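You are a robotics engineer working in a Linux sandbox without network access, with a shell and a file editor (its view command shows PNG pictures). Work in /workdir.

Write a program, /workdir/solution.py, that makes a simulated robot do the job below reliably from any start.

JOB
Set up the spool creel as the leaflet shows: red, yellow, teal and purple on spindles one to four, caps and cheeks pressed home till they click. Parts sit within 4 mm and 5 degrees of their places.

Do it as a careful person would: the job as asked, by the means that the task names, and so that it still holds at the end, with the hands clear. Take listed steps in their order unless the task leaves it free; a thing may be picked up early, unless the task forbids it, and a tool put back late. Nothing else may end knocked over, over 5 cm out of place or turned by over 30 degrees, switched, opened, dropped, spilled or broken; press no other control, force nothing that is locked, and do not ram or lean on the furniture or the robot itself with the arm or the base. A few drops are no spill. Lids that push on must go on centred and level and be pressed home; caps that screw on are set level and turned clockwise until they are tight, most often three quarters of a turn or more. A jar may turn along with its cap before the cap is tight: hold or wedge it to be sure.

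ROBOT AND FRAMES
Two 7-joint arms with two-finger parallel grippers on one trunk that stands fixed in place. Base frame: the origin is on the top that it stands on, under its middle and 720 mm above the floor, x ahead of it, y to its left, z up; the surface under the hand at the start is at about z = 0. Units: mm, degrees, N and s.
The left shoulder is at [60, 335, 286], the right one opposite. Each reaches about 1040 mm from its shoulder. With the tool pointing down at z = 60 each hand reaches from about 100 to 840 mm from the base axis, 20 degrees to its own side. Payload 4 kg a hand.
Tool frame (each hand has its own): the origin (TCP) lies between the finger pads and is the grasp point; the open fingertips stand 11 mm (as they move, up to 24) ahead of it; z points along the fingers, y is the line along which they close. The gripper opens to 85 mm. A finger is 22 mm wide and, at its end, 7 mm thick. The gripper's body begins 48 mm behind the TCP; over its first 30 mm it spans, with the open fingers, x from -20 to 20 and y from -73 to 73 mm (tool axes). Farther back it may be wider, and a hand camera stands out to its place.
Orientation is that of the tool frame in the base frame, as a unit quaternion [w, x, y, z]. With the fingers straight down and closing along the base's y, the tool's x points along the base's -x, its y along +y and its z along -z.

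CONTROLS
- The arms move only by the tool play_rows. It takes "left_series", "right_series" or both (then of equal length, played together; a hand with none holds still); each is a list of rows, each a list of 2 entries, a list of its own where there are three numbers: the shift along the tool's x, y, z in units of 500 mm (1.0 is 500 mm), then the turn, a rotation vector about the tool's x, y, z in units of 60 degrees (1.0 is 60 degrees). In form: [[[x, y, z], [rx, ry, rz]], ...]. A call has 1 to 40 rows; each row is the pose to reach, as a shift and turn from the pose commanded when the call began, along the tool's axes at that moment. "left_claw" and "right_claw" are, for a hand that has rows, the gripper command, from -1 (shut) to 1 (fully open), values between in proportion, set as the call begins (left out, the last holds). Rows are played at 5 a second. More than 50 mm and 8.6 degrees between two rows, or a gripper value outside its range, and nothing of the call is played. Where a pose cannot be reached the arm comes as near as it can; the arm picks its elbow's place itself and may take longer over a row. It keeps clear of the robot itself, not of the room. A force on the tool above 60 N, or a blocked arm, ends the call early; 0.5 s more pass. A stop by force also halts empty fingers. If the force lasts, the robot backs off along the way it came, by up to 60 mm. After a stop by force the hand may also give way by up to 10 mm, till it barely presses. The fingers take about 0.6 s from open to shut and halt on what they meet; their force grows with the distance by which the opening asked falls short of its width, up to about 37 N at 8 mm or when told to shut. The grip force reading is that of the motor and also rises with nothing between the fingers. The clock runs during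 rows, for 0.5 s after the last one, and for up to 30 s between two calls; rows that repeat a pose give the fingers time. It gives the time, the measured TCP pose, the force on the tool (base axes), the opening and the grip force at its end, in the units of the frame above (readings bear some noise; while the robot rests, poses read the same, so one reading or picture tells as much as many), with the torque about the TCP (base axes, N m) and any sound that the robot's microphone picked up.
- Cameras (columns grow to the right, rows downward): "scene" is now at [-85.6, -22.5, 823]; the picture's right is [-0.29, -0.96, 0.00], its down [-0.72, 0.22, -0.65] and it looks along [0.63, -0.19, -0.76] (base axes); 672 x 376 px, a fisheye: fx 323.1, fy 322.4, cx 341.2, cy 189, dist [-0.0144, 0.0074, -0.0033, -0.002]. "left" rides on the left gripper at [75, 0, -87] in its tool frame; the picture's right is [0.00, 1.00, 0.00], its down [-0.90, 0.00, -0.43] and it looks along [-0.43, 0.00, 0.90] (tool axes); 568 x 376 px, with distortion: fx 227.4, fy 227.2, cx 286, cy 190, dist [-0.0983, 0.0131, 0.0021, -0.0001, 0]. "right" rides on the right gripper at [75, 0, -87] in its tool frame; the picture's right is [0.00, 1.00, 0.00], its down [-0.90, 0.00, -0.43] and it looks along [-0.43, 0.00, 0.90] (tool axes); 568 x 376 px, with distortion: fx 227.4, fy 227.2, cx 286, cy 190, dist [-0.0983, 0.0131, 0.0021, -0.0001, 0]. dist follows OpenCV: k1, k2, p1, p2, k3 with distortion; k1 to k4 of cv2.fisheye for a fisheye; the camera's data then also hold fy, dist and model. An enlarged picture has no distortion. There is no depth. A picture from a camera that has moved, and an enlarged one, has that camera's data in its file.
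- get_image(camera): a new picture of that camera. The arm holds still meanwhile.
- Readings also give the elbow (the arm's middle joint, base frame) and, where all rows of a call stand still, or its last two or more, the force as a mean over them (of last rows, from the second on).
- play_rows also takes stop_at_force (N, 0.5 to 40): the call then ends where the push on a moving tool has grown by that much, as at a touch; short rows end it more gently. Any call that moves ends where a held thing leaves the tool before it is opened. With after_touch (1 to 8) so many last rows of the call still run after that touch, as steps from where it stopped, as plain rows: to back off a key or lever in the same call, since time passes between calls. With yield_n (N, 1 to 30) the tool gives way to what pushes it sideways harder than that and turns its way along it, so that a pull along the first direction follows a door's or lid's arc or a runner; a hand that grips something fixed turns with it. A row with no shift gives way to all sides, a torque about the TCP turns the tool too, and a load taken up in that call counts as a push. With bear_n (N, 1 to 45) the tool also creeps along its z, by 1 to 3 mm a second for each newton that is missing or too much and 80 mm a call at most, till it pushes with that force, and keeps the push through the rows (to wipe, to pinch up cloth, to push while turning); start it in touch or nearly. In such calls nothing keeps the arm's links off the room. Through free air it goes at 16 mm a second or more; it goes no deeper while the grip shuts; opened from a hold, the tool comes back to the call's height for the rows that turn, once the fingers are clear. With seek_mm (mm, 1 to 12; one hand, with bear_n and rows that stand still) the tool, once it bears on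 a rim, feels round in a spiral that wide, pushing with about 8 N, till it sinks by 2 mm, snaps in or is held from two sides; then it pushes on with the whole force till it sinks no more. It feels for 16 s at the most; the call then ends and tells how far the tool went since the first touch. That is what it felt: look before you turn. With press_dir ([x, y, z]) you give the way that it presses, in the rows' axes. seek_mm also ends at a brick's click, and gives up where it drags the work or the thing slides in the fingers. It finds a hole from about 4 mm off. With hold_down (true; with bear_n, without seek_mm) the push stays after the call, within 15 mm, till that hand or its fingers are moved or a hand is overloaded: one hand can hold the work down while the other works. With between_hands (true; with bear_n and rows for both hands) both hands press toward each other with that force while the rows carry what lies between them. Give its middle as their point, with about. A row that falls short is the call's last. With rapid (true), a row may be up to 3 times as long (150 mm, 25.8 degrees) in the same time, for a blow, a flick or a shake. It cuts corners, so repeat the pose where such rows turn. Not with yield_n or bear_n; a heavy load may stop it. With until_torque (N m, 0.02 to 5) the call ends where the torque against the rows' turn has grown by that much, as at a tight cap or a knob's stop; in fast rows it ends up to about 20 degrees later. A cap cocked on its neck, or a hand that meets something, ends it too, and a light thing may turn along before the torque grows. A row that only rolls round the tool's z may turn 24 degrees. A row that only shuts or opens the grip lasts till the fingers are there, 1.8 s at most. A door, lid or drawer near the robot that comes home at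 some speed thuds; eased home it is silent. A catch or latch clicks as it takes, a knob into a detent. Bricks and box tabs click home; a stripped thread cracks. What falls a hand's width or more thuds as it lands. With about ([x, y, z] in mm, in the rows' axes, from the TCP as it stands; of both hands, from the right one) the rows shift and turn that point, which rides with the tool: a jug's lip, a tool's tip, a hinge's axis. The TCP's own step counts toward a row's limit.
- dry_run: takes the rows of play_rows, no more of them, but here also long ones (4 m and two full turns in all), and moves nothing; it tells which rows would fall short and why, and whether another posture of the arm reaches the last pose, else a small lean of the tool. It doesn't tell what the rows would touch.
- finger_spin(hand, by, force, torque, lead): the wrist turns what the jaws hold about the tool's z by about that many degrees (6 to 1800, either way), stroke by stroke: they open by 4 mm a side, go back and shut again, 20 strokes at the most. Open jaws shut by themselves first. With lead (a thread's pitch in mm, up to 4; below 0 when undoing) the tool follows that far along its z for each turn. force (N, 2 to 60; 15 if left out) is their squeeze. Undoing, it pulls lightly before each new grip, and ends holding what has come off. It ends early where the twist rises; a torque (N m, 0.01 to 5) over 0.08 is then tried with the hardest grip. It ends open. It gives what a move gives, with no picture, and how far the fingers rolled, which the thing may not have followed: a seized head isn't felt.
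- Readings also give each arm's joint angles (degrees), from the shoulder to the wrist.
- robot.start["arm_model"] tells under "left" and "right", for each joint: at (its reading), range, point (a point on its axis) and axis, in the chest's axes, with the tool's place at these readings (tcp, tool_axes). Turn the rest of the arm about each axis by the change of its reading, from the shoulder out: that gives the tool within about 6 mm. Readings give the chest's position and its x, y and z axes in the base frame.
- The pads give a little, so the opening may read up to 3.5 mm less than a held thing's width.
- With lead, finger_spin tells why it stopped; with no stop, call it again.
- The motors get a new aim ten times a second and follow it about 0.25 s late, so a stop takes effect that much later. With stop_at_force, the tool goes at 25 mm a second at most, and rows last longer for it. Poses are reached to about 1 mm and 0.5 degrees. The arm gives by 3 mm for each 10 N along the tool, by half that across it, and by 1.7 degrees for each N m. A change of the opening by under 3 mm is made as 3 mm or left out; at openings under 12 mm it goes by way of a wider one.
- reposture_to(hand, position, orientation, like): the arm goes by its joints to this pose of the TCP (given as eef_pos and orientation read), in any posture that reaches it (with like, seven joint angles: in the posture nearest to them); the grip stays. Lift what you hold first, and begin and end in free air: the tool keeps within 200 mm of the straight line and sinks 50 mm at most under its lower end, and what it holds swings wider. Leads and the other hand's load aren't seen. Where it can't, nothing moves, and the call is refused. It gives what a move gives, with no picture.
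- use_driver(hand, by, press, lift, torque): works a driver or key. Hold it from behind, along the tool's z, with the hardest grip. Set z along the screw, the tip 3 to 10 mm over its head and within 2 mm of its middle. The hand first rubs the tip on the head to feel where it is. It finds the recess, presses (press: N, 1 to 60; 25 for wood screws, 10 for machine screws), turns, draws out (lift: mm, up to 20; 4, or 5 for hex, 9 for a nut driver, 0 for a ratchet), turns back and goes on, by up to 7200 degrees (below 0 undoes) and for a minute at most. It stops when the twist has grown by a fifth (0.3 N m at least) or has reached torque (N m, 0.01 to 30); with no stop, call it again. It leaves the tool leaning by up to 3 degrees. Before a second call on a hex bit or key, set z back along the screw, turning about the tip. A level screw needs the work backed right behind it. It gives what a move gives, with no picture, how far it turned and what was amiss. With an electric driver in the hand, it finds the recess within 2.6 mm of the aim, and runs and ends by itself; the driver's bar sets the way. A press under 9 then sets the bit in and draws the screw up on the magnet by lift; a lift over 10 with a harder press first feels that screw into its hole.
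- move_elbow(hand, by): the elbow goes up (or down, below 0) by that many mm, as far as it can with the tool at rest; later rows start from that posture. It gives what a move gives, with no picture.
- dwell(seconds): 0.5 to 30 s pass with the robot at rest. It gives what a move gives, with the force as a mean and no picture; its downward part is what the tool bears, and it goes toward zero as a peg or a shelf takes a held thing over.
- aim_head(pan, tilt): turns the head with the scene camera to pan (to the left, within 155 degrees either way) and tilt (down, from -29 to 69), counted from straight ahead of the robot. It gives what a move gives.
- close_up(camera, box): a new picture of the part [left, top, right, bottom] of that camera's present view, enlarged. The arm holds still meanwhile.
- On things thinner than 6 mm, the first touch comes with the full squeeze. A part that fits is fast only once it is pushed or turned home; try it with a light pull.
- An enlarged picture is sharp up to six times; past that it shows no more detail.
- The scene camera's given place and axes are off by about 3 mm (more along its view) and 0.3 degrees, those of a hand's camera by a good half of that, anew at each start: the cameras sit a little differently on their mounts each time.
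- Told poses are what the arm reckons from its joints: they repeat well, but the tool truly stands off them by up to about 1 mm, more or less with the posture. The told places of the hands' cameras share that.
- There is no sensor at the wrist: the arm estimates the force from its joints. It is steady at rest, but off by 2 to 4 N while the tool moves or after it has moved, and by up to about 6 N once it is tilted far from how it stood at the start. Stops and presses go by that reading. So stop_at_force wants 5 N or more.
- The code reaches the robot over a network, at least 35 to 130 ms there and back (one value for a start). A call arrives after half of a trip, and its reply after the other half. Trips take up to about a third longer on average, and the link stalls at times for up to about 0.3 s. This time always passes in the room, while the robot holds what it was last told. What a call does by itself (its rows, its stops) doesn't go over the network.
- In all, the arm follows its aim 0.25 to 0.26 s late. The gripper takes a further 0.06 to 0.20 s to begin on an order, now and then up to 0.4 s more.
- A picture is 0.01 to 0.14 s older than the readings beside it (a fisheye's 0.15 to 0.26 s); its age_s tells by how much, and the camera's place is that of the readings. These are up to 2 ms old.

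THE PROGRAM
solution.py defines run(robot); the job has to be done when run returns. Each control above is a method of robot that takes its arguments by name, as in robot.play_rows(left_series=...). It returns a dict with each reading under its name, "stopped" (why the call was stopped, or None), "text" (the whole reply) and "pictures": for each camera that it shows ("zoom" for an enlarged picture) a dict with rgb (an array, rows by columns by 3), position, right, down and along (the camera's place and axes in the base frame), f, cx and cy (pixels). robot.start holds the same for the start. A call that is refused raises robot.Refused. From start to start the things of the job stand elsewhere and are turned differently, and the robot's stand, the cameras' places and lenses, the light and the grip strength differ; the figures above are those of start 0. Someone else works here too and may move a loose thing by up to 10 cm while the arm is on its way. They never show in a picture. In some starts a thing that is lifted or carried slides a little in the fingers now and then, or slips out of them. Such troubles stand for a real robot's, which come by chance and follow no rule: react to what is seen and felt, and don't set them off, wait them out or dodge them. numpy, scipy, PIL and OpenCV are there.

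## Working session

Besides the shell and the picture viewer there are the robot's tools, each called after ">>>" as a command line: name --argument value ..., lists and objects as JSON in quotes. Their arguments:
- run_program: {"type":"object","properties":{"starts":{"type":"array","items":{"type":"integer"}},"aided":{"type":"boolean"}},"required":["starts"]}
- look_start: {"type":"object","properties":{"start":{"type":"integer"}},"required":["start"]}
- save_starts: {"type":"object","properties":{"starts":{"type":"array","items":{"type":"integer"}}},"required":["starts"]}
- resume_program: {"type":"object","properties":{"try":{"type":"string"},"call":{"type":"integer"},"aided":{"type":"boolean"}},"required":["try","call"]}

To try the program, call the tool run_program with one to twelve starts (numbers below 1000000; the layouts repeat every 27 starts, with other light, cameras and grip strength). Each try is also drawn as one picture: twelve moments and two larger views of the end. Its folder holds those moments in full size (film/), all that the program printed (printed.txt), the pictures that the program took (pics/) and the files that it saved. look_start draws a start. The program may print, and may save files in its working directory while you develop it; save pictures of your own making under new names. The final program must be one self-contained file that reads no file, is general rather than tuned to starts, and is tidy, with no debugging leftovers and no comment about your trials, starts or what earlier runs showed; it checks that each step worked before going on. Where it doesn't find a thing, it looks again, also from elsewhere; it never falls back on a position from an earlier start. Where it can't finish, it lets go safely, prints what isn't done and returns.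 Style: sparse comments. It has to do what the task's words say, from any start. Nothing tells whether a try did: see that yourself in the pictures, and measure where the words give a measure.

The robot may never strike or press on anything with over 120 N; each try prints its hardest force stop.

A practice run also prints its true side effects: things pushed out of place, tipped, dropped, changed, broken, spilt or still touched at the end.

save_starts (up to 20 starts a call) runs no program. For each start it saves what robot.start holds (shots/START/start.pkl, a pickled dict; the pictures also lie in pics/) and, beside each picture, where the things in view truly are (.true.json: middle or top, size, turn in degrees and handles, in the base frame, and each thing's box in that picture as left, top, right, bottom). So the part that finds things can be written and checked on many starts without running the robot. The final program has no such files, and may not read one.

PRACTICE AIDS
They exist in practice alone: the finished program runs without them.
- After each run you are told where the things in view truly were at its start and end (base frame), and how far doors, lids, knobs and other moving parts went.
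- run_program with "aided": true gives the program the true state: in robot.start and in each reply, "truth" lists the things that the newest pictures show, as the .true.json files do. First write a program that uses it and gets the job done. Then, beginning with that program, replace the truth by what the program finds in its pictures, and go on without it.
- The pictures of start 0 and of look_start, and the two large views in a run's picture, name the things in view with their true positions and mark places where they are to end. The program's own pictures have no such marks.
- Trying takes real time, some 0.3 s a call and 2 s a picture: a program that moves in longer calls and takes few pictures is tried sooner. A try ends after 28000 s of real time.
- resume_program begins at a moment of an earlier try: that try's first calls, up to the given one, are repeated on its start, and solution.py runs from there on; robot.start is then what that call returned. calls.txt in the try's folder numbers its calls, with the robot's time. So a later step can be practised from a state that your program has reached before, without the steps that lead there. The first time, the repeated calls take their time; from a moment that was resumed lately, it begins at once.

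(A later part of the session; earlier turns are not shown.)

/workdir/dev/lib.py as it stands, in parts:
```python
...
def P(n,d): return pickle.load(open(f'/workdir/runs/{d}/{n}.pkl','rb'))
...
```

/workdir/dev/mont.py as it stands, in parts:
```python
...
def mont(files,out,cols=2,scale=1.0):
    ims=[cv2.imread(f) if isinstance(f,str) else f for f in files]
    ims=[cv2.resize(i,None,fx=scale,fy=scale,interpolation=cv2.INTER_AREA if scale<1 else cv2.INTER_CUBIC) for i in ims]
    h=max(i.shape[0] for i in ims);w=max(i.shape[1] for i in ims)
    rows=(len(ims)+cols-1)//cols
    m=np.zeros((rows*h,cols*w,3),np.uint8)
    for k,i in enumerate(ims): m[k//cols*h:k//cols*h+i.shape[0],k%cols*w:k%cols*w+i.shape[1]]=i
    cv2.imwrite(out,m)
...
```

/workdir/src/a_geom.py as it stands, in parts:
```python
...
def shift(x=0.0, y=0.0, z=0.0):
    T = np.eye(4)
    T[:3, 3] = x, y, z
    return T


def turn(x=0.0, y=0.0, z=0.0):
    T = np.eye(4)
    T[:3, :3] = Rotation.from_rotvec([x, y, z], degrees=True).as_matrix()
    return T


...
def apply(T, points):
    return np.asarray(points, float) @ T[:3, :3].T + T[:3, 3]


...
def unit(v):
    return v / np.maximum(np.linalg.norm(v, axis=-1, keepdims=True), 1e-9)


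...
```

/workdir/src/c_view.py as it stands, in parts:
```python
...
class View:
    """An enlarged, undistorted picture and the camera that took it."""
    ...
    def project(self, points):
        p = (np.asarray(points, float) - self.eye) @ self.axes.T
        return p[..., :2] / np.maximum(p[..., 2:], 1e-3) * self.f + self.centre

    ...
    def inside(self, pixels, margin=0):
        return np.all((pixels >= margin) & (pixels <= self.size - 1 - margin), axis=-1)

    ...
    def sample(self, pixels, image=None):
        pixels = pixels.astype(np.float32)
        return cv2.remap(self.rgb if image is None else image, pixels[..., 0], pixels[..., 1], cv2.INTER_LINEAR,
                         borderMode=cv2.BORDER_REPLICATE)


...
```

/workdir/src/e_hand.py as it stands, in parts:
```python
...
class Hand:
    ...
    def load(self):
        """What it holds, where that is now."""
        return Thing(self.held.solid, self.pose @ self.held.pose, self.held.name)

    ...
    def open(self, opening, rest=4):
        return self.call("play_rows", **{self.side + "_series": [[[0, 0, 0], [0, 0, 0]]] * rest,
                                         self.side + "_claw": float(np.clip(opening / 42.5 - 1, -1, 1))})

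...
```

```bash
cd /workdir; cat src/c_view.py src/d_arm.py
```

```text
# ---------------------------------------------------------------- pictures

class View:
    """An enlarged, undistorted picture and the camera that took it."""

    def __init__(self, picture, correction=np.zeros(3)):
        self.rgb = np.ascontiguousarray(picture["rgb"])
        self.axes = np.array([picture[k] for k in ("right", "down", "along")], float)
        self.eye = np.array(picture["position"], float) + correction @ self.axes
        self.f, self.centre = picture["f"], np.array([picture["cx"], picture["cy"]]) - 0.5
        self.size = np.array(self.rgb.shape[1::-1])
        self.screens = []

    def project(self, points):
        p = (np.asarray(points, float) - self.eye) @ self.axes.T
        return p[..., :2] / np.maximum(p[..., 2:], 1e-3) * self.f + self.centre

    def on_level(self, pixels, z):
        rays = (np.asarray(pixels, float) - self.centre) / self.f @ self.axes[:2] + self.axes[2]
        return self.eye + rays * (z - self.eye[2]) / np.minimum(rays[..., 2:], -1e-3)

    def inside(self, pixels, margin=0):
        return np.all((pixels >= margin) & (pixels <= self.size - 1 - margin), axis=-1)

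    def sees(self, points, others=(), margin=0):
        seen = self.inside(self.project(points), margin)
        for thing in [*others, *self.screens]:
            seen[seen] = ~thing.hides(points[seen], self.eye)
        return seen

    def sample(self, pixels, image=None):
        pixels = pixels.astype(np.float32)
        return cv2.remap(self.rgb if image is None else image, pixels[..., 0], pixels[..., 1], cv2.INTER_LINEAR,
                         borderMode=cv2.BORDER_REPLICATE)


class Trace:
    """The edge strength across a thing's outline in one view, and how the outline moves with its pose."""

    def __init__(self, view, thing, others, spread):
        T = thing.pose
        P, tangents, outward = thing.solid.outline(apply(inv(T), view.eye))
        seen = view.sees(apply(T, P + 0.35 * outward), [thing, *others], 3)
        P, tangents = P[seen], tangents[seen]
        pixels = view.project(apply(T, P))
        along = view.project(apply(T, P + 0.1 * tangents)) - pixels
        self.scale = view.f / np.linalg.norm(apply(T, P) - view.eye, axis=1)
        long = np.linalg.norm(along, axis=1) > 0.02 * self.scale
        P, self.pixels, along, self.scale = P[long], pixels[long], unit(along[long]), self.scale[long]
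        self.P = P
        self.normals = along[:, ::-1] * [1, -1]
        nudges = [shift(*d) for d in np.eye(3) * 0.1] + [turn(*d) for d in np.eye(3) * 0.1]
        self.slope = np.stack([((view.project(apply(T @ N, P)) - self.pixels) * self.normals).sum(1) * 10
                               for N in nudges], 1)
        self.reach = int(np.clip(2 * np.linalg.norm(self.slope * spread, axis=1).max(initial=0), 6, 150)) + 3
        self.strength = np.zeros((0, 2 * self.reach + 1))
        if len(P):
            line = self.pixels[:, None] + np.arange(-self.reach, self.reach + 1)[:, None] * self.normals[:, None]
            tone = 16 * np.sqrt(view.rgb.astype(np.float32) + 6)
            profile = np.mean([view.sample(line + along[:, None] * k, tone) for k in range(-2, 3)], 0)
            self.strength = np.linalg.norm(gaussian_filter1d(profile, 1.0, axis=1, order=1), axis=2)

    def score(self, steps, slack):
        """How well each of the pose steps lays the outline on edges."""
        edge = self.strength ** 2 / (self.strength ** 2 + 25)
        edge = gaussian_filter1d(edge, max(0.7, slack * np.median(self.scale)), axis=1)
        at = np.clip(np.rint(steps @ self.slope.T).astype(int) + self.reach, 0, 2 * self.reach)
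        return edge[np.arange(len(edge)), at].sum(1) * np.sqrt(max(1.0, slack * np.median(self.scale)))

    def nearest_edges(self, step, slack):
        """For each outline point: where its edge is found (pixels), and a weight."""
        s, n = self.strength, np.arange(len(self.strength))
        off = np.arange(1 - self.reach, self.reach) - (self.slope @ step)[:, None]
        peak = (s[:, 1:-1] >= s[:, :-2]) & (s[:, 1:-1] > s[:, 2:])
        width = np.maximum(0.8, slack * self.scale)[:, None]
        merit = peak * s[:, 1:-1] ** 2 / (s[:, 1:-1] ** 2 + 16) * np.exp(-0.5 * (off / width) ** 2)
        k = merit.argmax(1)
        a, b, c = s[n, k], s[n, k + 1], s[n, k + 2]
        return k + 1 - self.reach + np.clip((c - a) / np.maximum(4 * b - 2 * a - 2 * c, 1e-6), -1, 1), merit[n, k]


def fit(views, thing, spread, others=()):
    """Lays the thing's outline on the pictures' edges. spread tells how unsure its pose is, along and about its
    own axes. Returns the fitted thing and the share of its outline that was found."""
    spread = np.array(spread, float)
    random = np.random.default_rng(0)
    total, share = np.zeros(6), 0.0
    for width in (1.0, 0.3, 0.05):
        here = Thing(thing.solid, thing.pose @ shift(*total[:3]) @ turn(*total[3:]), thing.name)
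        traces = [t for t in (Trace(v, here, others, spread * width) for v in views) if len(t.pixels) > 5]
        if not traces:
            return thing, 0.0
        step = np.zeros(6)
        if width > 0.1:
            steps, size = np.zeros((1, 6)), spread * width
            for _ in range(5):
                slack = 0.35 * np.linalg.norm(size[:3]) / np.sqrt(3)
                tries = steps[random.integers(len(steps), size=2000)] + random.normal(size=(2000, 6)) * size
                tries = np.vstack([steps, tries])
                score = sum(t.score(tries, slack) for t in traces)
                score *= np.exp(-0.01 * (((tries + total) / spread) ** 2).sum(1))
                steps, size = tries[np.argsort(-score)[:30]], size * 0.5
            step = steps[0]
        for slack in (0.6, 0.6, 0.4, 0.4, 0.3, 0.3):
            A, b, found = np.diag(spread ** -2), -total / spread ** 2, []
            for t in traces:
                offset, weight = t.nearest_edges(step, slack)
                found.append(weight)
                weight = weight / (0.6 ** 2 + (0.3 * t.scale) ** 2)
                A, b = A + t.slope.T @ (t.slope * weight[:, None]), b + t.slope.T @ (offset * weight)
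            step, share = np.linalg.solve(A, b), np.mean(np.concatenate(found) > 0.15)
        moved = shift(*total[:3]) @ turn(*total[3:]) @ shift(*step[:3]) @ turn(*step[3:])
        total = np.r_[moved[:3, 3], rotvec(moved)]
    return Thing(thing.solid, thing.pose @ shift(*total[:3]) @ turn(*total[3:]), thing.name), share


# ---------------------------------------------------------------- the robot's own shape

LENS = np.array([75.0, 0.0, -87.0])
LENS_AXES = np.array([[0, 1, 0], [-0.902, 0, -0.432], [-0.432, 0, 0.902]])
POST = Solid(Piece(47, 47, (0, 335), axis=2))
MAST_FOOT = Solid(Piece(50, 50, (0, 75), axis=2), Piece((-65, 75), 27, (70, 110)))


def fingertip(gap):
    """How far the fingertips stand ahead of the TCP at this opening."""
    return np.sqrt(57 ** 2 - (gap / 2 - 6) ** 2) - 33


@functools.lru_cache(None)
def fingers(gap):
    h, t = gap / 2, fingertip(gap)
    pieces = [Piece(20, 63 + 0.14 * gap, (-97, -49), drawn=False)]
    for s in (-1, 1):
        def side(a, b):
            return sorted((s * a, s * b))
        pieces += [Piece(11, side(h, h + 6.5), (t - 37.5, t)),
                   Piece(11, side(h + 1, h + 13), (t - 43, t - 6.5), drawn=False),
                   Piece(15, side(h - 1, h + 30), (t - 57, t - 43), drawn=False),
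                   Piece(19, side(max(h - 12, 0), min(h + 46, 75)), (t - 76, t - 56), drawn=False)]
    return Solid(*pieces, step=1.5)


@functools.lru_cache(None)
def hand_balls(gap):
    rest = Solid(Piece(38, 38, (-172, -96), axis=2), Piece((-56, -34), 16, (-125, -80)),
                 Piece((63, 98), 13, (-117, -81)), Piece((35, 70), 9, (-128, -102)),
                 Piece((30, 80), 46, (-178, -128)), Piece(46, 46, (-355, -165), axis=2))
    return np.concatenate([fingers(gap).balls, rest.balls])


def place_balls(poses, balls):
    """Balls given in a frame, at each of that frame's poses."""
    centres = balls[:, :3] @ poses[:, :3, :3].transpose(0, 2, 1) + poses[:, None, :3, 3]
    return np.concatenate([centres, np.broadcast_to(balls[:, 3:], (len(poses), len(balls), 1))], 2)


def clearance(balls, things, far=40.0):
    """The least gap between each set of balls and the things, up to far."""
    gaps = np.full(balls.shape[:2], far)
    for thing in things:
        local = (balls[..., :3] - thing.pose[:3, 3]) @ thing.pose[:3, :3]
        reach = balls[..., 3:] + far
        near = np.all((local > thing.solid.low - reach) & (local < thing.solid.high + reach), axis=-1)
        if near.any():
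            gaps[near] = np.minimum(gaps[near], thing.solid.distance(local[near]) - balls[near][:, 3])
    return gaps.min(1)


def rod(a, b, radius):
    length = np.linalg.norm(b - a)
    T = shift(*a)
    T[:3, :3] = Rotation.align_vectors([b - a], [UP])[0].as_matrix()
    return Thing(Solid(Piece(radius, radius, (-radius, length + radius), axis=2)), T)


class Arm:
    """Kinematics of one arm, elbow up; its third joint is the free choice."""

    def __init__(self, start, side):
        model = start["arm_model"][side]
        chest = shift(*start["chest position"])
        chest[:3, :3] = np.array(start["chest axes"], float).T
        self.axes, self.points = unit(np.array(model["axis"]) @ chest[:3, :3].T), apply(chest, model["point"])
        self.at, self.limits = np.array(model["at"]), np.array(model["range"], float)
        self.tool = shift(*model["tcp"])
        self.tool[:3, :3] = np.array(model["tool_axes"]).T
        self.tool = chest @ self.tool
        tool, points, axes = (a[0] for a in self.forward(np.zeros((1, 7))))
        self.signs, self.upright = np.sign(axes.sum(1)), tool[:3, :3]
        self.shoulder = np.r_[points[0, :2], points[1, 2]]
        self.lengths = np.diff([*points[1::2, 2], tool[2, 3]])

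    def forward(self, joints):
        T = np.tile(np.eye(4), (len(joints), 1, 1))
        points, axes = [], []
        for point, axis, angle in zip(self.points, self.axes, np.radians(joints - self.at).T):
            points.append(T[:, :3, :3] @ point + T[:, :3, 3])
            axes.append(T[:, :3, :3] @ axis)
            T[:, :3, :3] = T[:, :3, :3] @ Rotation.from_rotvec(np.outer(angle, axis)).as_matrix()
            T[:, :3, 3] = points[-1] - T[:, :3, :3] @ point
        return T @ self.tool, np.stack(points, 1), np.stack(axes, 1)

    def inverse(self, poses, third):
        """Joint angles for each pose, and how far they stay from their limits (negative: out of reach)."""
        upper, fore, hand = self.lengths
        w = poses[:, :3, 3] - hand * poses[:, :3, 2] - self.shoulder
        cos = ((w ** 2).sum(1) - upper ** 2 - fore ** 2) / (2 * upper * fore)
        q4 = np.arccos(np.clip(cos, -1, 1))
        q3 = np.radians(third) * self.signs[2] + np.zeros(len(w))
        a, b, c = fore * np.sin(q4) * np.cos(q3), fore * np.sin(q4) * np.sin(q3), upper + fore * np.cos(q4)
        out = np.sqrt(np.maximum(w[:, 0] ** 2 + w[:, 1] ** 2 - b ** 2, 0))
        q1 = np.arctan2(w[:, 1], w[:, 0]) - np.arctan2(b, out)
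        q2 = np.arctan2(out, w[:, 2]) - np.arctan2(a, c)
        elbow = Rotation.from_euler("ZYZ", np.c_[q1, q2, q3]) * Rotation.from_rotvec(np.outer(q4, [0, 1, 0]))
        M = elbow.as_matrix().transpose(0, 2, 1) @ poses[:, :3, :3] @ self.upright.T
        wrist = np.arctan2(M[:, 1, 2], M[:, 0, 2]), np.arccos(np.clip(M[:, 2, 2], -1, 1)), np.arctan2(M[:, 2, 1], -M[:, 2, 0])
        joints = np.degrees(np.stack([q1, q2, q3, q4, *wrist], 1)) * self.signs
        room = np.minimum(joints - self.limits[:, 0], self.limits[:, 1] - joints)
        room[:, 3] = np.minimum(room[:, 3] * 1.5, joints[:, 3] - 14)
        room[:, 5] = np.minimum(room[:, 5], joints[:, 5] - 8)
        return joints, np.where(out > 60, room.min(1), -1)

    def link_balls(self, joints):
        points = self.forward(joints)[1]
        t = np.linspace(0, 1, 8)[:, None]
        centres = np.concatenate([points[:, 1, None] * (1 - t[2:]) + points[:, 3, None] * t[2:],
                                  points[:, 3, None] * (1 - t[1:]) + points[:, 5, None] * t[1:]], 1)
        return np.concatenate([centres, np.full((*centres.shape[:2], 1), 58.0)], 2)
```

```bash
cd /workdir; cat src/e_hand.py dev/lib.py dev/x2.py dev/f5.py dev/mont.py
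```

```text
class Hiccup(Exception):
    """A step did not work out; it may be tried again."""


class Hand:
    """One hand's moves and pictures, and what it holds."""

    def __init__(self, robot, side, reading):
        self.robot, self.side, self.reading = robot, side, reading
        self.arm = Arm(robot.start, side)
        self.correction = np.zeros(3)
        self.held = None

    def call(self, control, **arguments):
        reply = getattr(self.robot, control)(**arguments)
        self.reading.update(reply)
        return reply

    @property
    def pose(self):
        T = shift(*self.reading[self.side + "_eef_pos"])
        T[:3, :3] = Rotation.from_quat(np.roll(self.reading[self.side + "_orientation"], -1)).as_matrix()
        return T

    @property
    def joints(self):
        return np.array(self.reading[self.side + "_joint angles"], float)

    @property
    def gap(self):
        return self.reading[self.side + "_finger_gap"]

    @property
    def force(self):
        return np.array(self.reading[self.side + "_ft_force"], float)

    @property
    def load(self):
        """What it holds, where that is now."""
        return Thing(self.held.solid, self.pose @ self.held.pose, self.held.name)

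    def balls(self):
        """The hand and its load, in the tool's frame."""
        load = [place_balls(self.held.pose[None], self.held.solid.balls)[0]] if self.held else []
        return np.concatenate([hand_balls(round(self.gap)), *load])

    def links(self):
        points = self.arm.forward(self.joints[None])[1][0]
        T = self.pose
        return [rod(points[1], points[3], 52), rod(points[3], points[5], 48), rod(points[5], apply(T, -150 * UP), 48),
                Thing(Solid(Piece((-56, 98), 46, (-178, -80)), Piece(20, 75, (-97, 24))), T)]

    def series(self, goals, step, rest):
        start = here = self.pose
        poses = []
        for goal in goals:
            n = int(max(apart(here, goal) / step, np.linalg.norm(rotvec(inv(here) @ goal)) / 7.5)) + 1
            poses += [blend(here, goal, (i + 1) / n) for i in range(n)]
            here = goal
        steps = [inv(start) @ T for T in poses + poses[-1:] * rest]
        return {self.side + "_series": [[(S[:3, 3] / 500).tolist(), (rotvec(S) / 60).tolist()] for S in steps[:40]]}

    def move(self, *goals, step=25.0, rest=1, opening=None, **options):
        """Straight lines through the goals."""
        if opening is not None:
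            options[self.side + "_claw"] = float(np.clip(opening / 42.5 - 1, -1, 1))
        return self.call("play_rows", **self.series(goals, step, rest), **options)

    def open(self, opening, rest=4):
        return self.call("play_rows", **{self.side + "_series": [[[0, 0, 0], [0, 0, 0]]] * rest,
                                         self.side + "_claw": float(np.clip(opening / 42.5 - 1, -1, 1))})

    def can_move(self, *goals):
        return "fall short" not in self.robot.dry_run(**self.series(goals, 45, 0))["text"]

    def swing(self, joints, pose=None):
        """By the joints to this posture."""
        T = self.arm.forward(joints[None])[0][0] if pose is None else pose
        orientation = np.roll(Rotation.from_matrix(T[:3, :3]).as_quat(), 1)
        return self.call("reposture_to", hand=self.side, position=T[:3, 3].tolist(), orientation=orientation.tolist(),
                         like=joints.tolist())

    def look(self, points=None, margin=0.0):
        """A picture of its camera, enlarged to hold these points."""
        eye = self.robot.start["pictures"][self.side]
        size = np.array(eye["rgb"].shape[1::-1], float)
        low, high = np.zeros(2), size
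        if points is not None:
            p = (apply(inv(self.pose), points) - LENS) @ LENS_AXES.T
            p[:, 2] = np.maximum(p[:, 2], 0.55 * np.linalg.norm(p[:, :2], axis=1))
            K = np.array([[eye["f"], 0, eye["cx"]], [0, eye["fy"], eye["cy"]], [0, 0, 1]])
            pixels = cv2.projectPoints(p, np.zeros(3), np.zeros(3), K, np.array(eye["dist"], float))[0][:, 0]
            pad = margin * eye["f"] / p[:, 2:]
            low, high = np.clip((pixels - pad).min(0), 0, size), np.clip((pixels + pad).max(0), 0, size)
            half = size / 2 * np.clip(((high - low) / size).max(), 1 / 6, 1)
            middle = np.clip((low + high) / 2, half, size - half)
            low, high = middle - half, middle + half
        box = [int(round(v)) for v in (*low, *high)]
        view = View(self.robot.close_up(camera=self.side, box=box)["pictures"]["zoom"], self.correction)
        view.screens = [Thing(fingers(round(self.gap)), self.pose)]
        return view


def pointing_down(yaw, tilt=0.0):
    """The tool's orientation. Its camera looks toward yaw; a positive tilt brings the camera over the TCP."""
    return turn(z=yaw) @ turn(y=180 + tilt)
import glob,pickle,os,sys,json,time
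import numpy as np
np.set_printoptions(precision=2,suppress=True,linewidth=170)
for _f in sorted(glob.glob('/workdir/src/?_*.py')): exec(compile(open(_f).read(),_f,'exec'))
from mont import mont
def P(n,d): return pickle.load(open(f'/workdir/runs/{d}/{n}.pkl','rb'))
def draw(view,things,others=(),gamma=0.7,scale=1):
    im=(255*(view.rgb[...,::-1]/255.)**gamma).astype('u1').copy()
    im=cv2.resize(im,None,fx=scale,fy=scale,interpolation=cv2.INTER_CUBIC)
    for t in things:
        Pp,tn,out=t.solid.outline(apply(inv(t.pose),view.eye))
        seen=view.sees(apply(t.pose,Pp+.35*out),[*things,*others])
        for u in view.project(apply(t.pose,Pp[seen])):
            u=(u+.5)*scale-.5
            cv2.circle(im,(int(round(u[0]*16)),int(round(u[1]*16))),14,(255,255,0),-1,cv2.LINE_AA,4)
    return im
def show(T): return np.r_[T[:3,3],rotvec(T)]
def V(n,d):
    v=View.__new__(View); v.__dict__.update(P(n,d))
    if d=='008_start0': v.centre=v.centre-.5
    if hasattr(v,'tool'): v.screens=[Thing(fingers(round(v.gap)),v.tool)]
    return v
def bundle(make,dims,free,groups,T0,prior=(1.5,1.5,1.5,.2,.2,.2),others=(),iters=6,first=(2,2,2,.3,.3,.7)):
    """fit dims and one pose per group of views"""
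    dims=dict(dims); T0s=T0 if isinstance(T0,list) else [T0]*len(groups)
    poses=[fit(g,Thing(make(**dims),T),first,others)[0].pose for g,T in zip(groups,T0s)]
    n=len(free); prior=np.array(prior)
    for it in range(iters):
        S=make(**dims); A=np.eye(n+6*len(groups))*1e-1; b=np.zeros(len(A)); res=[]
        for gi,g in enumerate(groups):
            sl=slice(n+6*gi,n+6*gi+6); A[sl,sl]+=np.diag(prior**-2.); b[sl]-=show(inv(T0s[gi])@poses[gi])/prior**2
            for v in g:
                t=Trace(v,Thing(S,poses[gi]),others,np.array([1,1,1,0,0,0.]))
                if len(t.pixels)<4: continue
                off,w=t.nearest_edges(np.zeros(6),[1,.8,.6,.4,.3,.3,.3,.3][it]); w=w/(0.5**2+(0.15*t.scale)**2)
                Pp=t.P; own=np.argmin([np.abs(p.distance(Pp))+np.abs(np.sort(np.abs(np.abs(Pp-p.middle)-p.half),1)[:,1] if p.axis is None else 0)+(0 if p.drawn else 9) for p in S.pieces],0)
                J=np.zeros((len(Pp),len(A))); J[:,sl]=t.slope
                for k,name in enumerate(free):
                    S2=make(**{**dims,name:dims[name]+.1})
                    m=np.array([p.middle for p in S.pieces])[own];h=np.array([p.half for p in S.pieces])[own]
                    m2=np.array([p.middle for p in S2.pieces])[own];h2=np.array([p.half for p in S2.pieces])[own]
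                    J[:,k]=((v.project(apply(poses[gi],m2+(Pp-m)/h*h2))-t.pixels)*t.normals).sum(1)*10
                A+=J.T@(J*w[:,None]); b+=J.T@(off*w); res.append(np.sqrt(np.sum(w*(off/t.scale)**2)/w.sum()))
        x=np.linalg.solve(A,b)
        for k,name in enumerate(free): dims[name]+=x[k]
        poses=[T@shift(*x[n+6*i:n+6*i+3])@turn(*x[n+6*i+3:n+6*i+6]) for i,T in enumerate(poses)]
    sd=np.sqrt(np.diag(np.linalg.inv(A)))
    print({k:'%.2f+-%.2f'%(dims[k],sd[i]) for i,k in enumerate(free)},'rms',np.array(res))
    for T in poses: print('  ',show(T))
    return make(**dims),poses

import pickle
def run(robot):
    reading=dict(robot.start); L,R=Hand(robot,'left',reading),Hand(robot,'right',reading)
    for h in (L,R):
        q0=h.joints; q1=np.array([0,-25,0,50,0,55,90.])
        for t in (.25,.5,.75,1): h.swing(q0+(q1-q0)*t)
    print(L.pose[:3,3],R.pose[:3,3],L.joints,R.joints,reading['time_s'])
    L.call('aim_head',pan=0,tilt=69)
    p=robot.get_image(camera='scene')['pictures']['scene']; out={'full':p}
    K=np.array([[p['f'],0,p['cx']],[0,p['fy'],p['cy']],[0,0,1]]); M=np.array([p[k] for k in('right','down','along')])
    for i,y in enumerate((-480,0,480)):
        pts=np.array([[x,y+d,0.] for x in(-40,300,720) for d in(-340,340)])
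        u=cv2.fisheye.projectPoints(((pts-p['position'])@M.T)[None],np.zeros(3),np.zeros(3),K,np.array(p['dist'],float))[0][0]
        box=[int(v) for v in (*np.maximum(u.min(0),0),*np.minimum(u.max(0),[672,376]))]
        out[i]=robot.close_up(camera='scene',box=box)['pictures']['zoom']; print(box,out[i]['f'])
    pickle.dump(out,open('survey.pkl','wb'))
from lib import *
from scipy.optimize import least_squares
v=lambda n:V(n,'008_start0')
def P6(x): return shift(*x[:3])@turn(*x[3:])
for sel in (('',),('','s','t')):
  groups=[[v('b%d%s'%(i,s)) for s in sel] for i in range(5)]
  Bs=[fit(g,Thing(BASE,shift(318,-181.5,-1)@turn(z=-88.6)),[3,3,3,.5,.5,1])[0].pose for g in groups]
  Ws=[g[0].tool for g in groups]
  def res(x):
    X=P6(x[:6]);B=shift(*x[6:9])@turn(z=x[9])
    return np.r_[np.concatenate([show(inv(B@shift(z=50))@W@X@inv(W)@Bi@shift(z=50))/[.5,.5,.5,.1,.1,.1] for W,Bi in zip(Ws,Bs)]),x[:6]/[2,2,2,.25,.25,.25],x[8]/.7]
  r=least_squares(res,np.r_[np.zeros(6),318,-181,0,-88.6]); print(r.x); print(r.fun[:30].reshape(5,6)*[.5,.5,.5,.1,.1,.1])
import sys,cv2,numpy as np
def mont(files,out,cols=2,scale=1.0):
    ims=[cv2.imread(f) if isinstance(f,str) else f for f in files]
    ims=[cv2.resize(i,None,fx=scale,fy=scale,interpolation=cv2.INTER_AREA if scale<1 else cv2.INTER_CUBIC) for i in ims]
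    h=max(i.shape[0] for i in ims);w=max(i.shape[1] for i in ims)
    rows=(len(ims)+cols-1)//cols
    m=np.zeros((rows*h,cols*w,3),np.uint8)
    for k,i in enumerate(ims): m[k//cols*h:k//cols*h+i.shape[0],k%cols*w:k%cols*w+i.shape[1]]=i
    cv2.imwrite(out,m)
if __name__=='__main__': mont(sys.argv[4:],sys.argv[1],int(sys.argv[2]),float(sys.argv[3]))
```

View /workdir/start0/pics/000_scene.png

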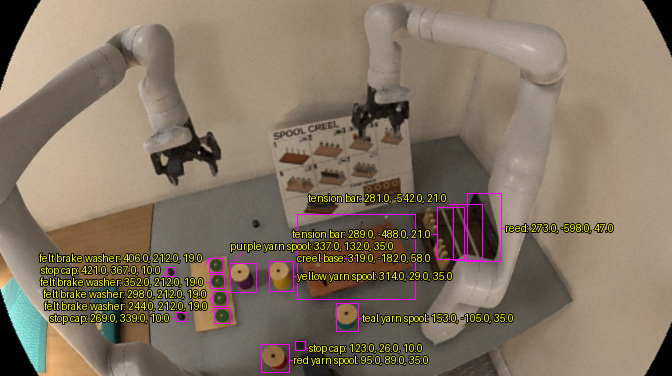

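```bash
cd /workdir/dev; cat > s1.py <<'EOF'
from lib import *
ims=[]
for s in (0,7):
    d=P('survey',f'009_start{s}')
    for k in (2,1,0): ims.append(d[k]['rgb'][...,::-1]); print(d[k]['rgb'].shape,d[k]['f'],d[k]['position'])
mont(ims,'../pics/a.png',3,0.9)
EOF
python s1.py; ls ../shots/0 ../shots/0/pics; python -c "
import json;d=json.load(open('/workdir/shots/0/pics/000_scene.true.json'));print(json.dumps(d)[:1500])"; cat /workdir/runs/009_start0/calls.txt | cut -c1-200; ls /workdir/runs/009_start0
```

```text
(672, 672, 3) 660.0 [-104.    -0.1  800. ]
(672, 672, 3) 732.6 [-104.    -0.1  800. ]
(672, 672, 3) 659.1 [-104.    -0.1  800. ]
(672, 672, 3) 660.9 [-103.9   -0.   800.1]
(672, 672, 3) 729.5 [-103.9   -0.   800.1]
(672, 672, 3) 660.3 [-103.9   -0.   800.1]
../shots/0:
pics
start.pkl

../shots/0/pics:
000_left.json
000_left.png
000_left.true.json
000_right.json
000_right.png
000_right.true.json
000_scene.json
000_scene.png
000_scene.true.json
{"time_s": 0.0, "things": [{"name": "creel base", "centre": [319.0, -182.0, 58.0], "size": [290.0, 160.0, 116.0], "yaw": -89.0, "tilt": 0, "foot_top_z": [0.0, 116.0], "box": [297, 214, 415, 299]}, {"name": "felt brake washer", "centre": [244.0, 212.0, 19.0], "size": [38.0, 38.0, 5.0], "yaw": -90.0, "tilt": 0, "foot_top_z": [16.0, 21.0], "box": [214, 308, 230, 323]}, {"name": "red yarn spool", "centre": [95.0, 89.0, 35.0], "size": [51.0, 48.0, 70.0], "yaw": -173.0, "tilt": 0, "foot_top_z": [0.0, 70.0], "box": [261, 344, 289, 372]}, {"name": "felt brake washer", "centre": [298.0, 212.0, 19.0], "size": [38.0, 38.0, 5.0], "yaw": -90.0, "tilt": 0, "foot_top_z": [16.0, 21.0], "box": [213, 291, 227, 306]}, {"name": "yellow yarn spool", "centre": [314.0, 29.0, 35.0], "size": [51.0, 48.0, 70.0], "yaw": -17.0, "tilt": 0, "foot_top_z":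 [0.0, 70.0], "box": [269, 261, 293, 291]}, {"name": "felt brake washer", "centre": [352.0, 212.0, 19.0], "size": [38.0, 38.0, 5.0], "yaw": -90.0, "tilt": 0, "foot_top_z": [16.0, 21.0], "box": [210, 274, 224, 288]}, {"name": "teal yarn spool", "centre": [153.0, -105.0, 35.0], "size": [51.0, 48.0, 70.0], "yaw": 117.0, "tilt": 0, "foot_top_z": [0.0, 70.0], "box": [336, 303, 358, 331]}, {"name": "felt brake washer", "centre": [406.0, 212.0, 19.0], "size": [38.0, 38.0, 5.0], "yaw": -90.0, "tilt": 0, "foot_top_z": [16.0, 21.0], "box": [209, 258, 223, 272]}, {"name": "purple yarn spool", "centre": [337.0, 132.0, 35.0], "size": [51.0, 48.0, 70.0], "yaw": 86.0, "t
1 1.5 s reposture_to
2 2.9 s reposture_to
3 4.5 s reposture_to
4 6.1 s reposture_to
5 7.6 s reposture_to
6 9.1 s reposture_to
7 10.7 s reposture_to
8 12.9 s reposture_to
9 14.2 s aim_head
10 14.2 s get_image
11 14.3 s close_up
12 14.3 s close_up
13 14.4 s close_up
calls.txt
film
film.png
pics
printed.txt
solution.py
survey.pkl
```

View /workdir/pics/a.png

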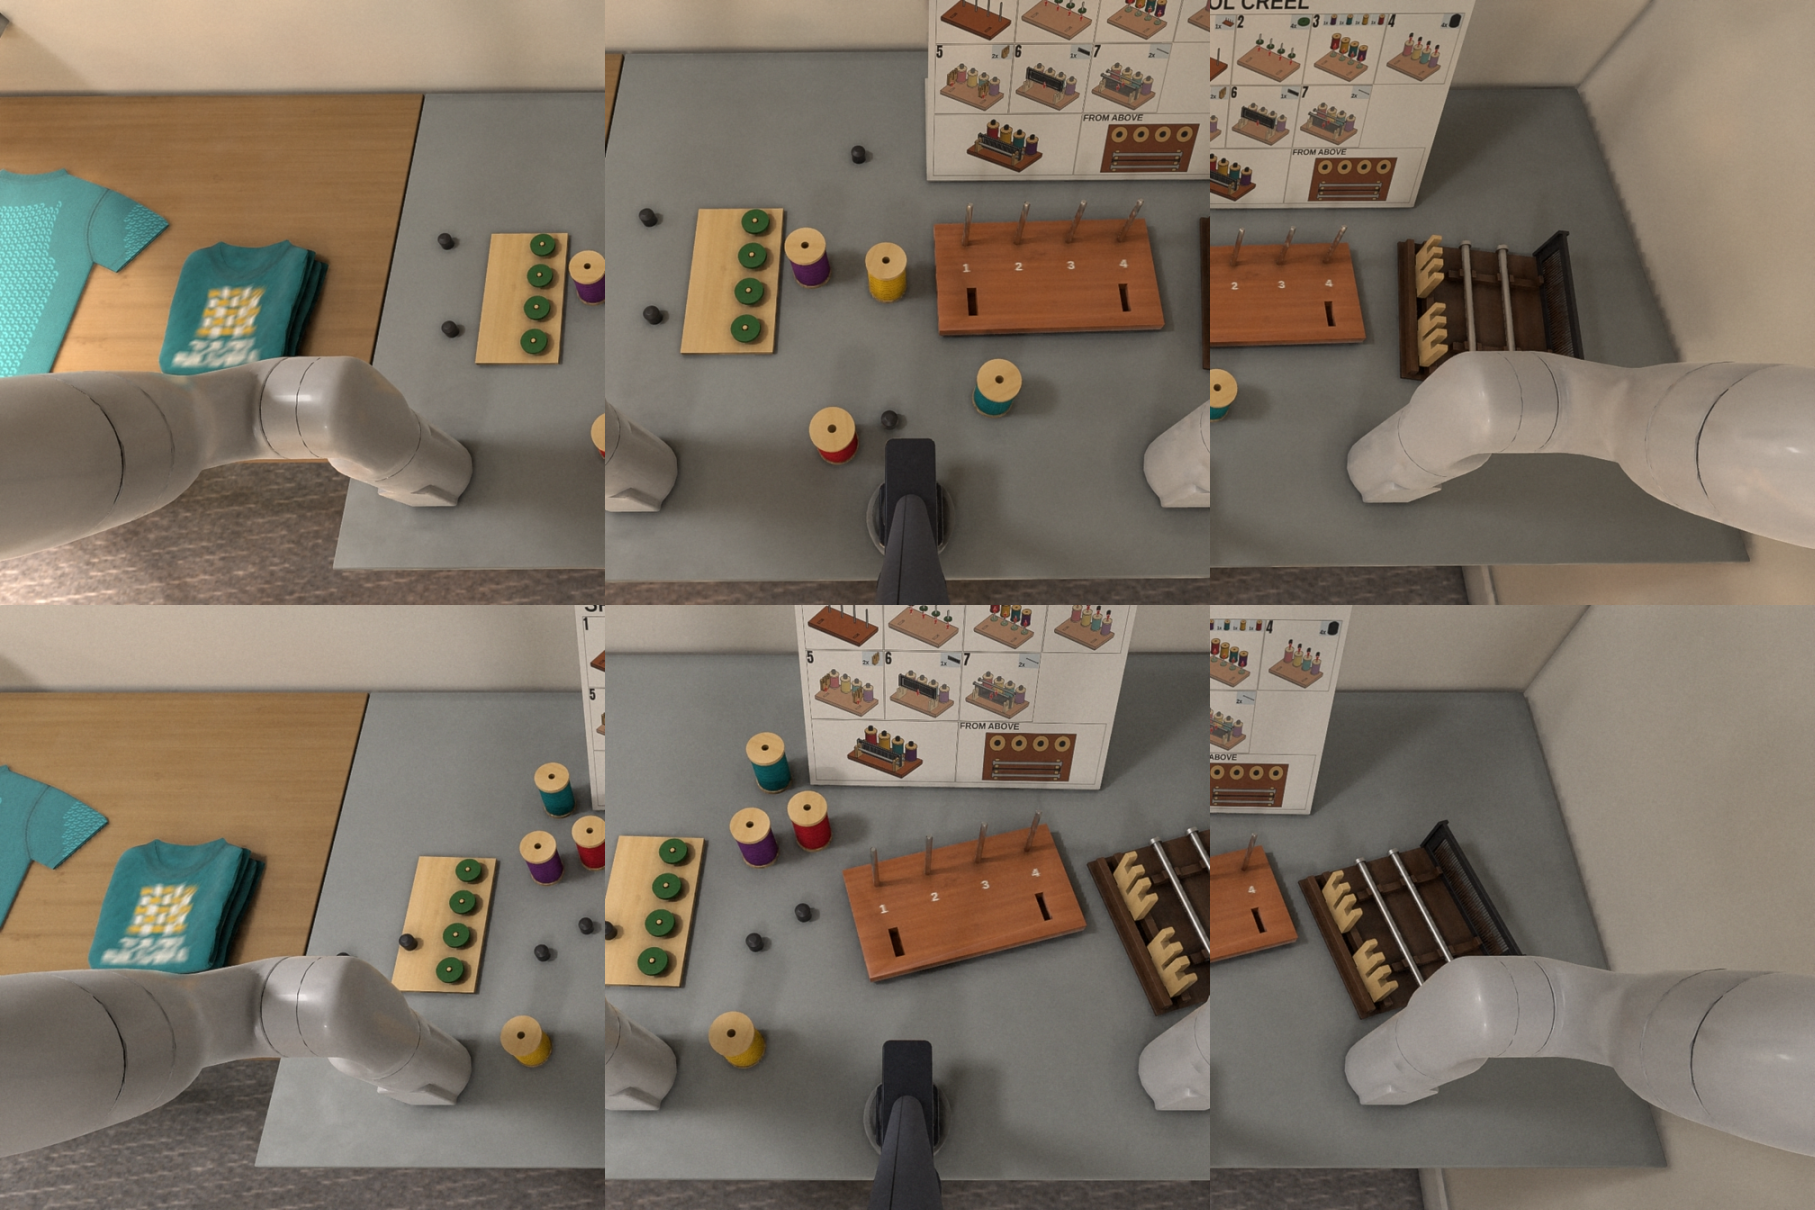

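```bash
cd /workdir/dev; cat > s1.py <<'EOF'
from lib import *
ims=[]
xs=np.arange(820,-120,-3.);ys=np.arange(900,-900,-3.)
G=np.stack(np.broadcast_arrays(xs[:,None],ys[None],0.),-1)
for s in (0,1,3,7,11,12,13,14,16,17,18,19):
    d=P('survey',f'009_start{s}')
    o=np.zeros((*G.shape[:2],3),'u1')
    for k in (2,0,1):
        v=View(d[k]); u=v.project(G); m=v.inside(u); o[m]=v.sample(u)[m]
    o=o[...,::-1].copy()
    cv2.line(o,(0,int((820-720)/3)),(600,int((820-720)/3)),(0,0,255),1); cv2.line(o,(int((900+770)/3),0),(int((900+770)/3),400),(0,0,255),1)
    cv2.putText(o,str(s),(5,20),0,.7,(255,0,0),2)
    ims.append(o)
mont(ims,'../pics/a.png',3,1)
EOF
python s1.py
```

```text
(no output)
```

View /workdir/pics/a.png

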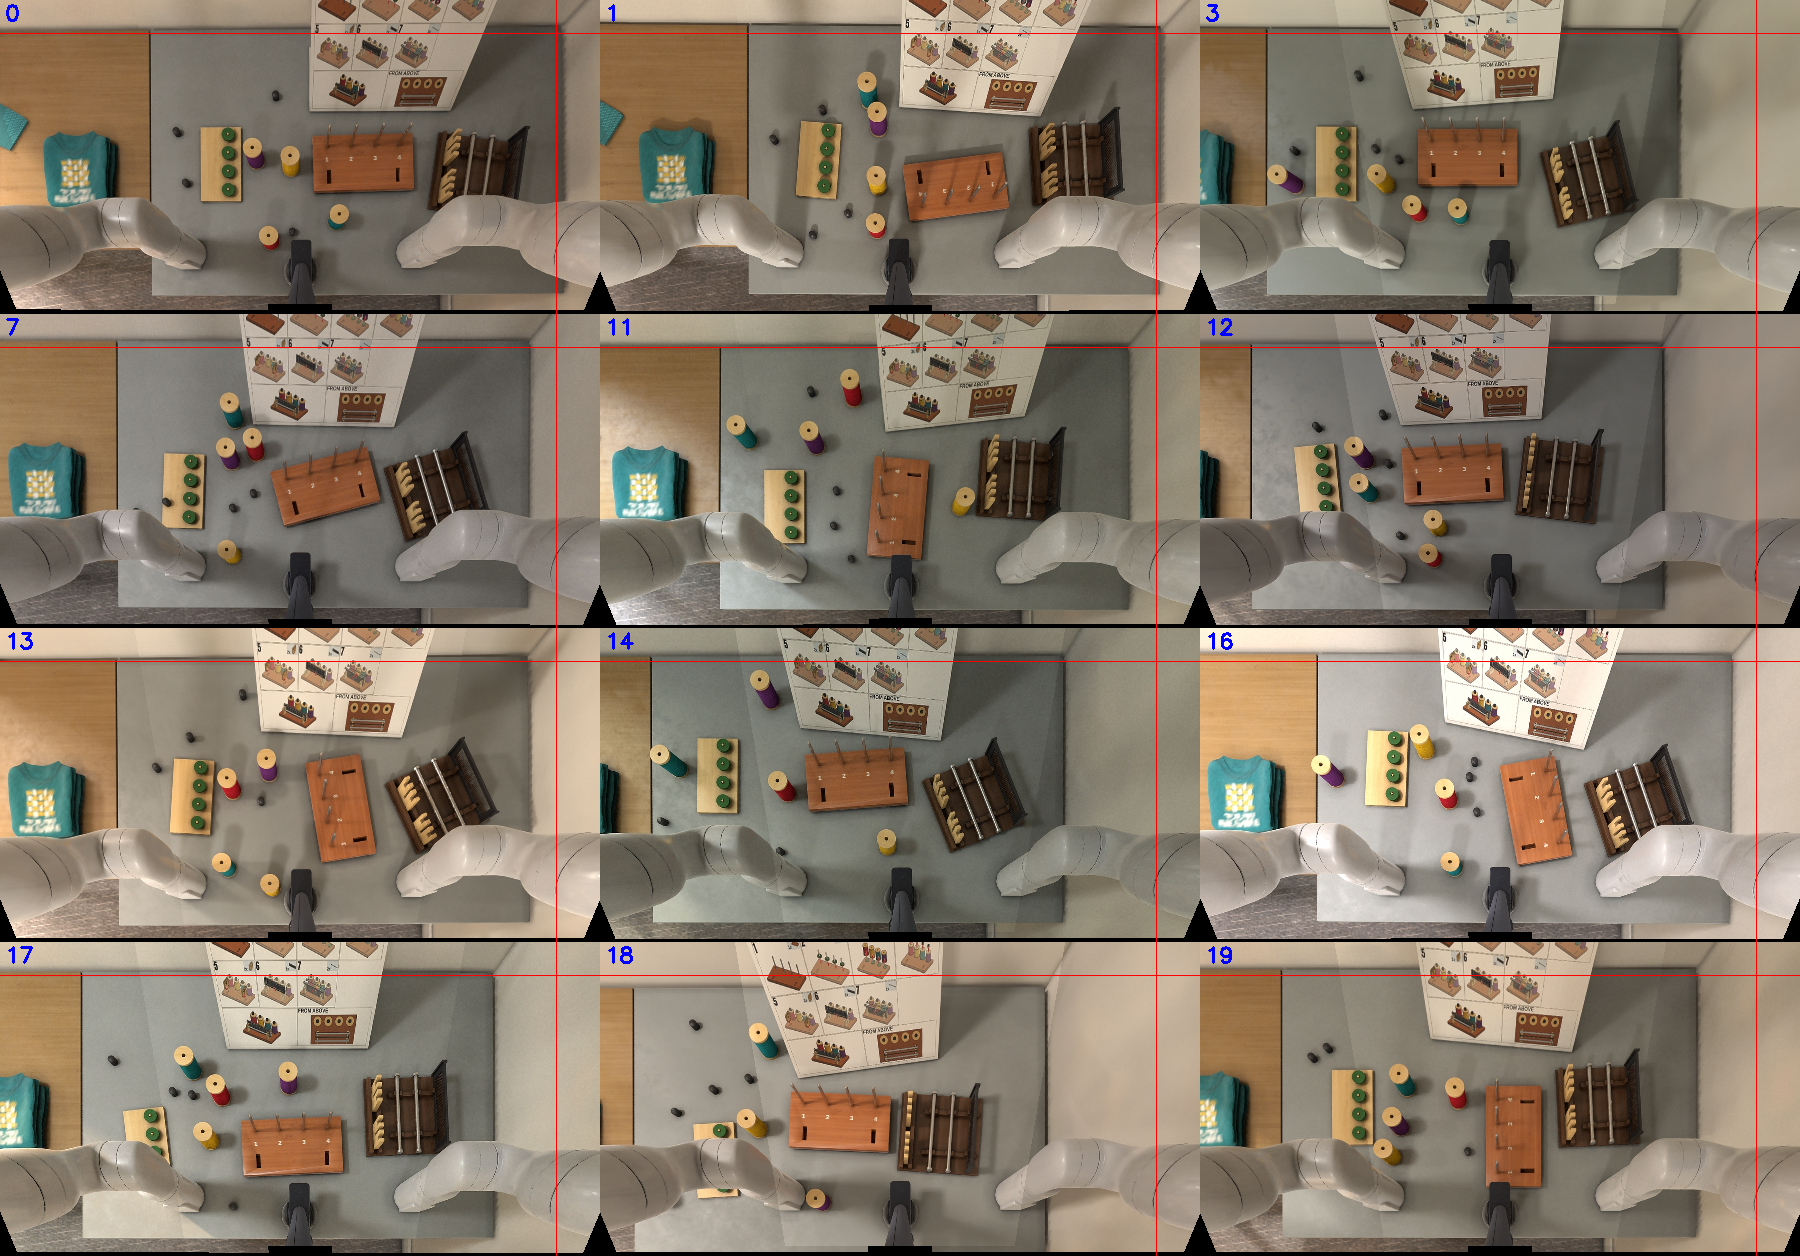

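```bash
cd /workdir/dev; cat >> lib.py <<'EOF'
def truth(s):
    out=[]
    for f in sorted(glob.glob(f'/workdir/shots/{s}/pics/*.true.json')):
        for t in json.load(open(f))['things']:
            if not any(o['name']==t['name'] and o['centre']==t['centre'] for o in out): out.append(t)
    return out
SURV=(0,1,3,7,11,12,13,14,16,17,18,19)
EOF
cat > s2.py <<'EOF'
from lib import *
import collections
acc=collections.defaultdict(list)
for s in SURV:
    d=P('survey',f'009_start{s}'); tr=truth(s)
    for k in (0,1,2):
        v=View(d[k]); L=np.log(v.rgb.astype('f4')+3)
        G=np.stack(np.broadcast_arrays(np.arange(100,650,10.)[:,None],np.arange(-400,440,10.)[None],0.),-1)
        u=v.project(G); c=v.sample(u,L)[v.inside(u)]
        ref=np.median(c[(np.abs(c[:,0]-c[:,2])<.4)],0)
        if k==1: print(s,np.exp(ref))
        def add(n,pts):
            u=v.project(np.array(pts,float)); 
            if not v.inside(u,3).all(): return
            c=np.median(v.sample(u[None],L)[0],0)-ref
            acc[n].append([c[0]-c[1],c[2]-c[1],c.mean()])
        a=np.linspace(0,6.28,12,endpoint=False); ring=np.c_[np.cos(a),np.sin(a),0*a]
        for t in tr:
            c=np.array(t['centre']); n=t['name']; T=shift(*c[:2])@turn(z=t['yaw'])
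            if c[0]<260 and abs(c[1])>280: continue
            if 'spool' in n:
                add('spool top',c+[0,0,35]+15*ring); e=unit((v.eye-c)*[1,1,0])
                add(n,[c+e*24+[0,0,z] for z in(-20,-15,-10,-5,0)])
            if 'washer' in n: add(n,c+[0,0,2]+12*ring)
            if 'cap' in n: add(n,c+[0,0,4]+3*ring)
            if 'base' in n:
                add(n,apply(T,ring*50+[0,0,24])); add('slot',apply(T,[[x,y,24] for x in(-100,100) for y in(-50,-40,-30)]))
            if 'reed' in n: add(n,apply(T,[[x,0,z] for x in(0,30,60) for z in(40,60,70)])); add('rack',apply(T,[[x,y,6] for x in(0,30,40) for y in(30,85,140)]))
            if 'cheek' in n: add(n,c+ring*3)
            if 'bar' in n: add(n,apply(T,[[0,y,24] for y in(-20,0,20,40)]))
            if 'leaflet' in n: add(n,apply(T,[[x,-94,12] for x in range(-150,150,20)]))
        add('wallfar',[[790,y,0] for y in range(330,400,10)]); add('wallr',[[x,-820,0] for x in range(450,650,20)])
for n,r in acc.items():
    r=np.array(r); print('%20s'%n,len(r),np.percentile(r,[3,50,97],axis=0).T.round(2).tolist())
EOF
python s2.py
```

```text
0 [119.83 114.75 105.5 ]
1 [122.5  116.   103.63]
3 [107.15 105.76  93.64]
7 [121.29 119.08 113.54]
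11 [112.98 112.28 101.23]
12 [105.35 102.84  98.34]
13 [140.83 131.74 116.78]
14 [106.96 108.55  99.12]
16 [177.36 172.73 165.35]
17 [143.48 142.78 132.87]
18 [141.31 133.12 120.71]
19 [131.78 124.41 110.75]
          creel base 15 [[0.47, 0.49, 0.52], [-0.48, -0.44, -0.41], [-0.37, -0.29, -0.17]]
         tension bar 39 [[-0.0, 0.06, 0.43], [-0.59, -0.05, 0.02], [-1.7, 0.07, 0.35]]
                reed 17 [[0.08, 0.22, 0.41], [-0.19, -0.04, 0.02], [-1.62, -1.24, -0.97]]
                rack 18 [[0.27, 0.32, 0.37], [-0.34, -0.26, -0.2], [-1.06, -0.94, -0.77]]
               wallr 12 [[0.03, 0.05, 0.06], [-0.05, -0.04, -0.03], [0.24, 0.44, 0.51]]
                slot 13 [[0.55, 0.88, 1.01], [-0.94, -0.81, -0.52], [-2.39, -2.17, -1.28]]
   felt brake washer 52 [[-0.52, -0.47, -0.44], [-0.59, -0.56, -0.52], [-0.8, -0.67, -0.58]]
           spool top 71 [[0.08, 0.19, 0.22], [-0.4, -0.36, -0.29], [-0.07, 0.23, 0.39]]
      red yarn spool 19 [[1.03, 1.69, 1.93], [-0.06, 0.26, 0.35], [-1.48, -1.22, -0.57]]
   yellow yarn spool 16 [[0.24, 0.3, 0.36], [-2.05, -1.77, -1.27], [-1.12, -0.8, -0.34]]
     teal yarn spool 19 [[-1.69, -1.43, -0.44], [-0.17, 0.04, 0.08], [-1.6, -1.14, -0.22]]
   purple yarn spool 19 [[0.72, 0.81, 0.95], [0.78, 0.84, 0.92], [-1.41, -1.01, -0.6]]
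            stop cap 61 [[0.01, 0.04, 0.09], [-0.05, -0.0, 0.04], [-1.26, -0.87, -0.61]]
             wallfar 24 [[0.02, 0.04, 0.06], [-0.07, -0.03, -0.01], [0.18, 0.3, 0.52]]
       slotted cheek 9 [[0.18, 0.2, 0.25], [-0.47, -0.39, -0.31], [-0.43, -0.03, 0.3]]
             leaflet 2 [[0.03, 0.03, 0.03], [-0.02, -0.01, -0.0], [0.27, 0.3, 0.33]]
```

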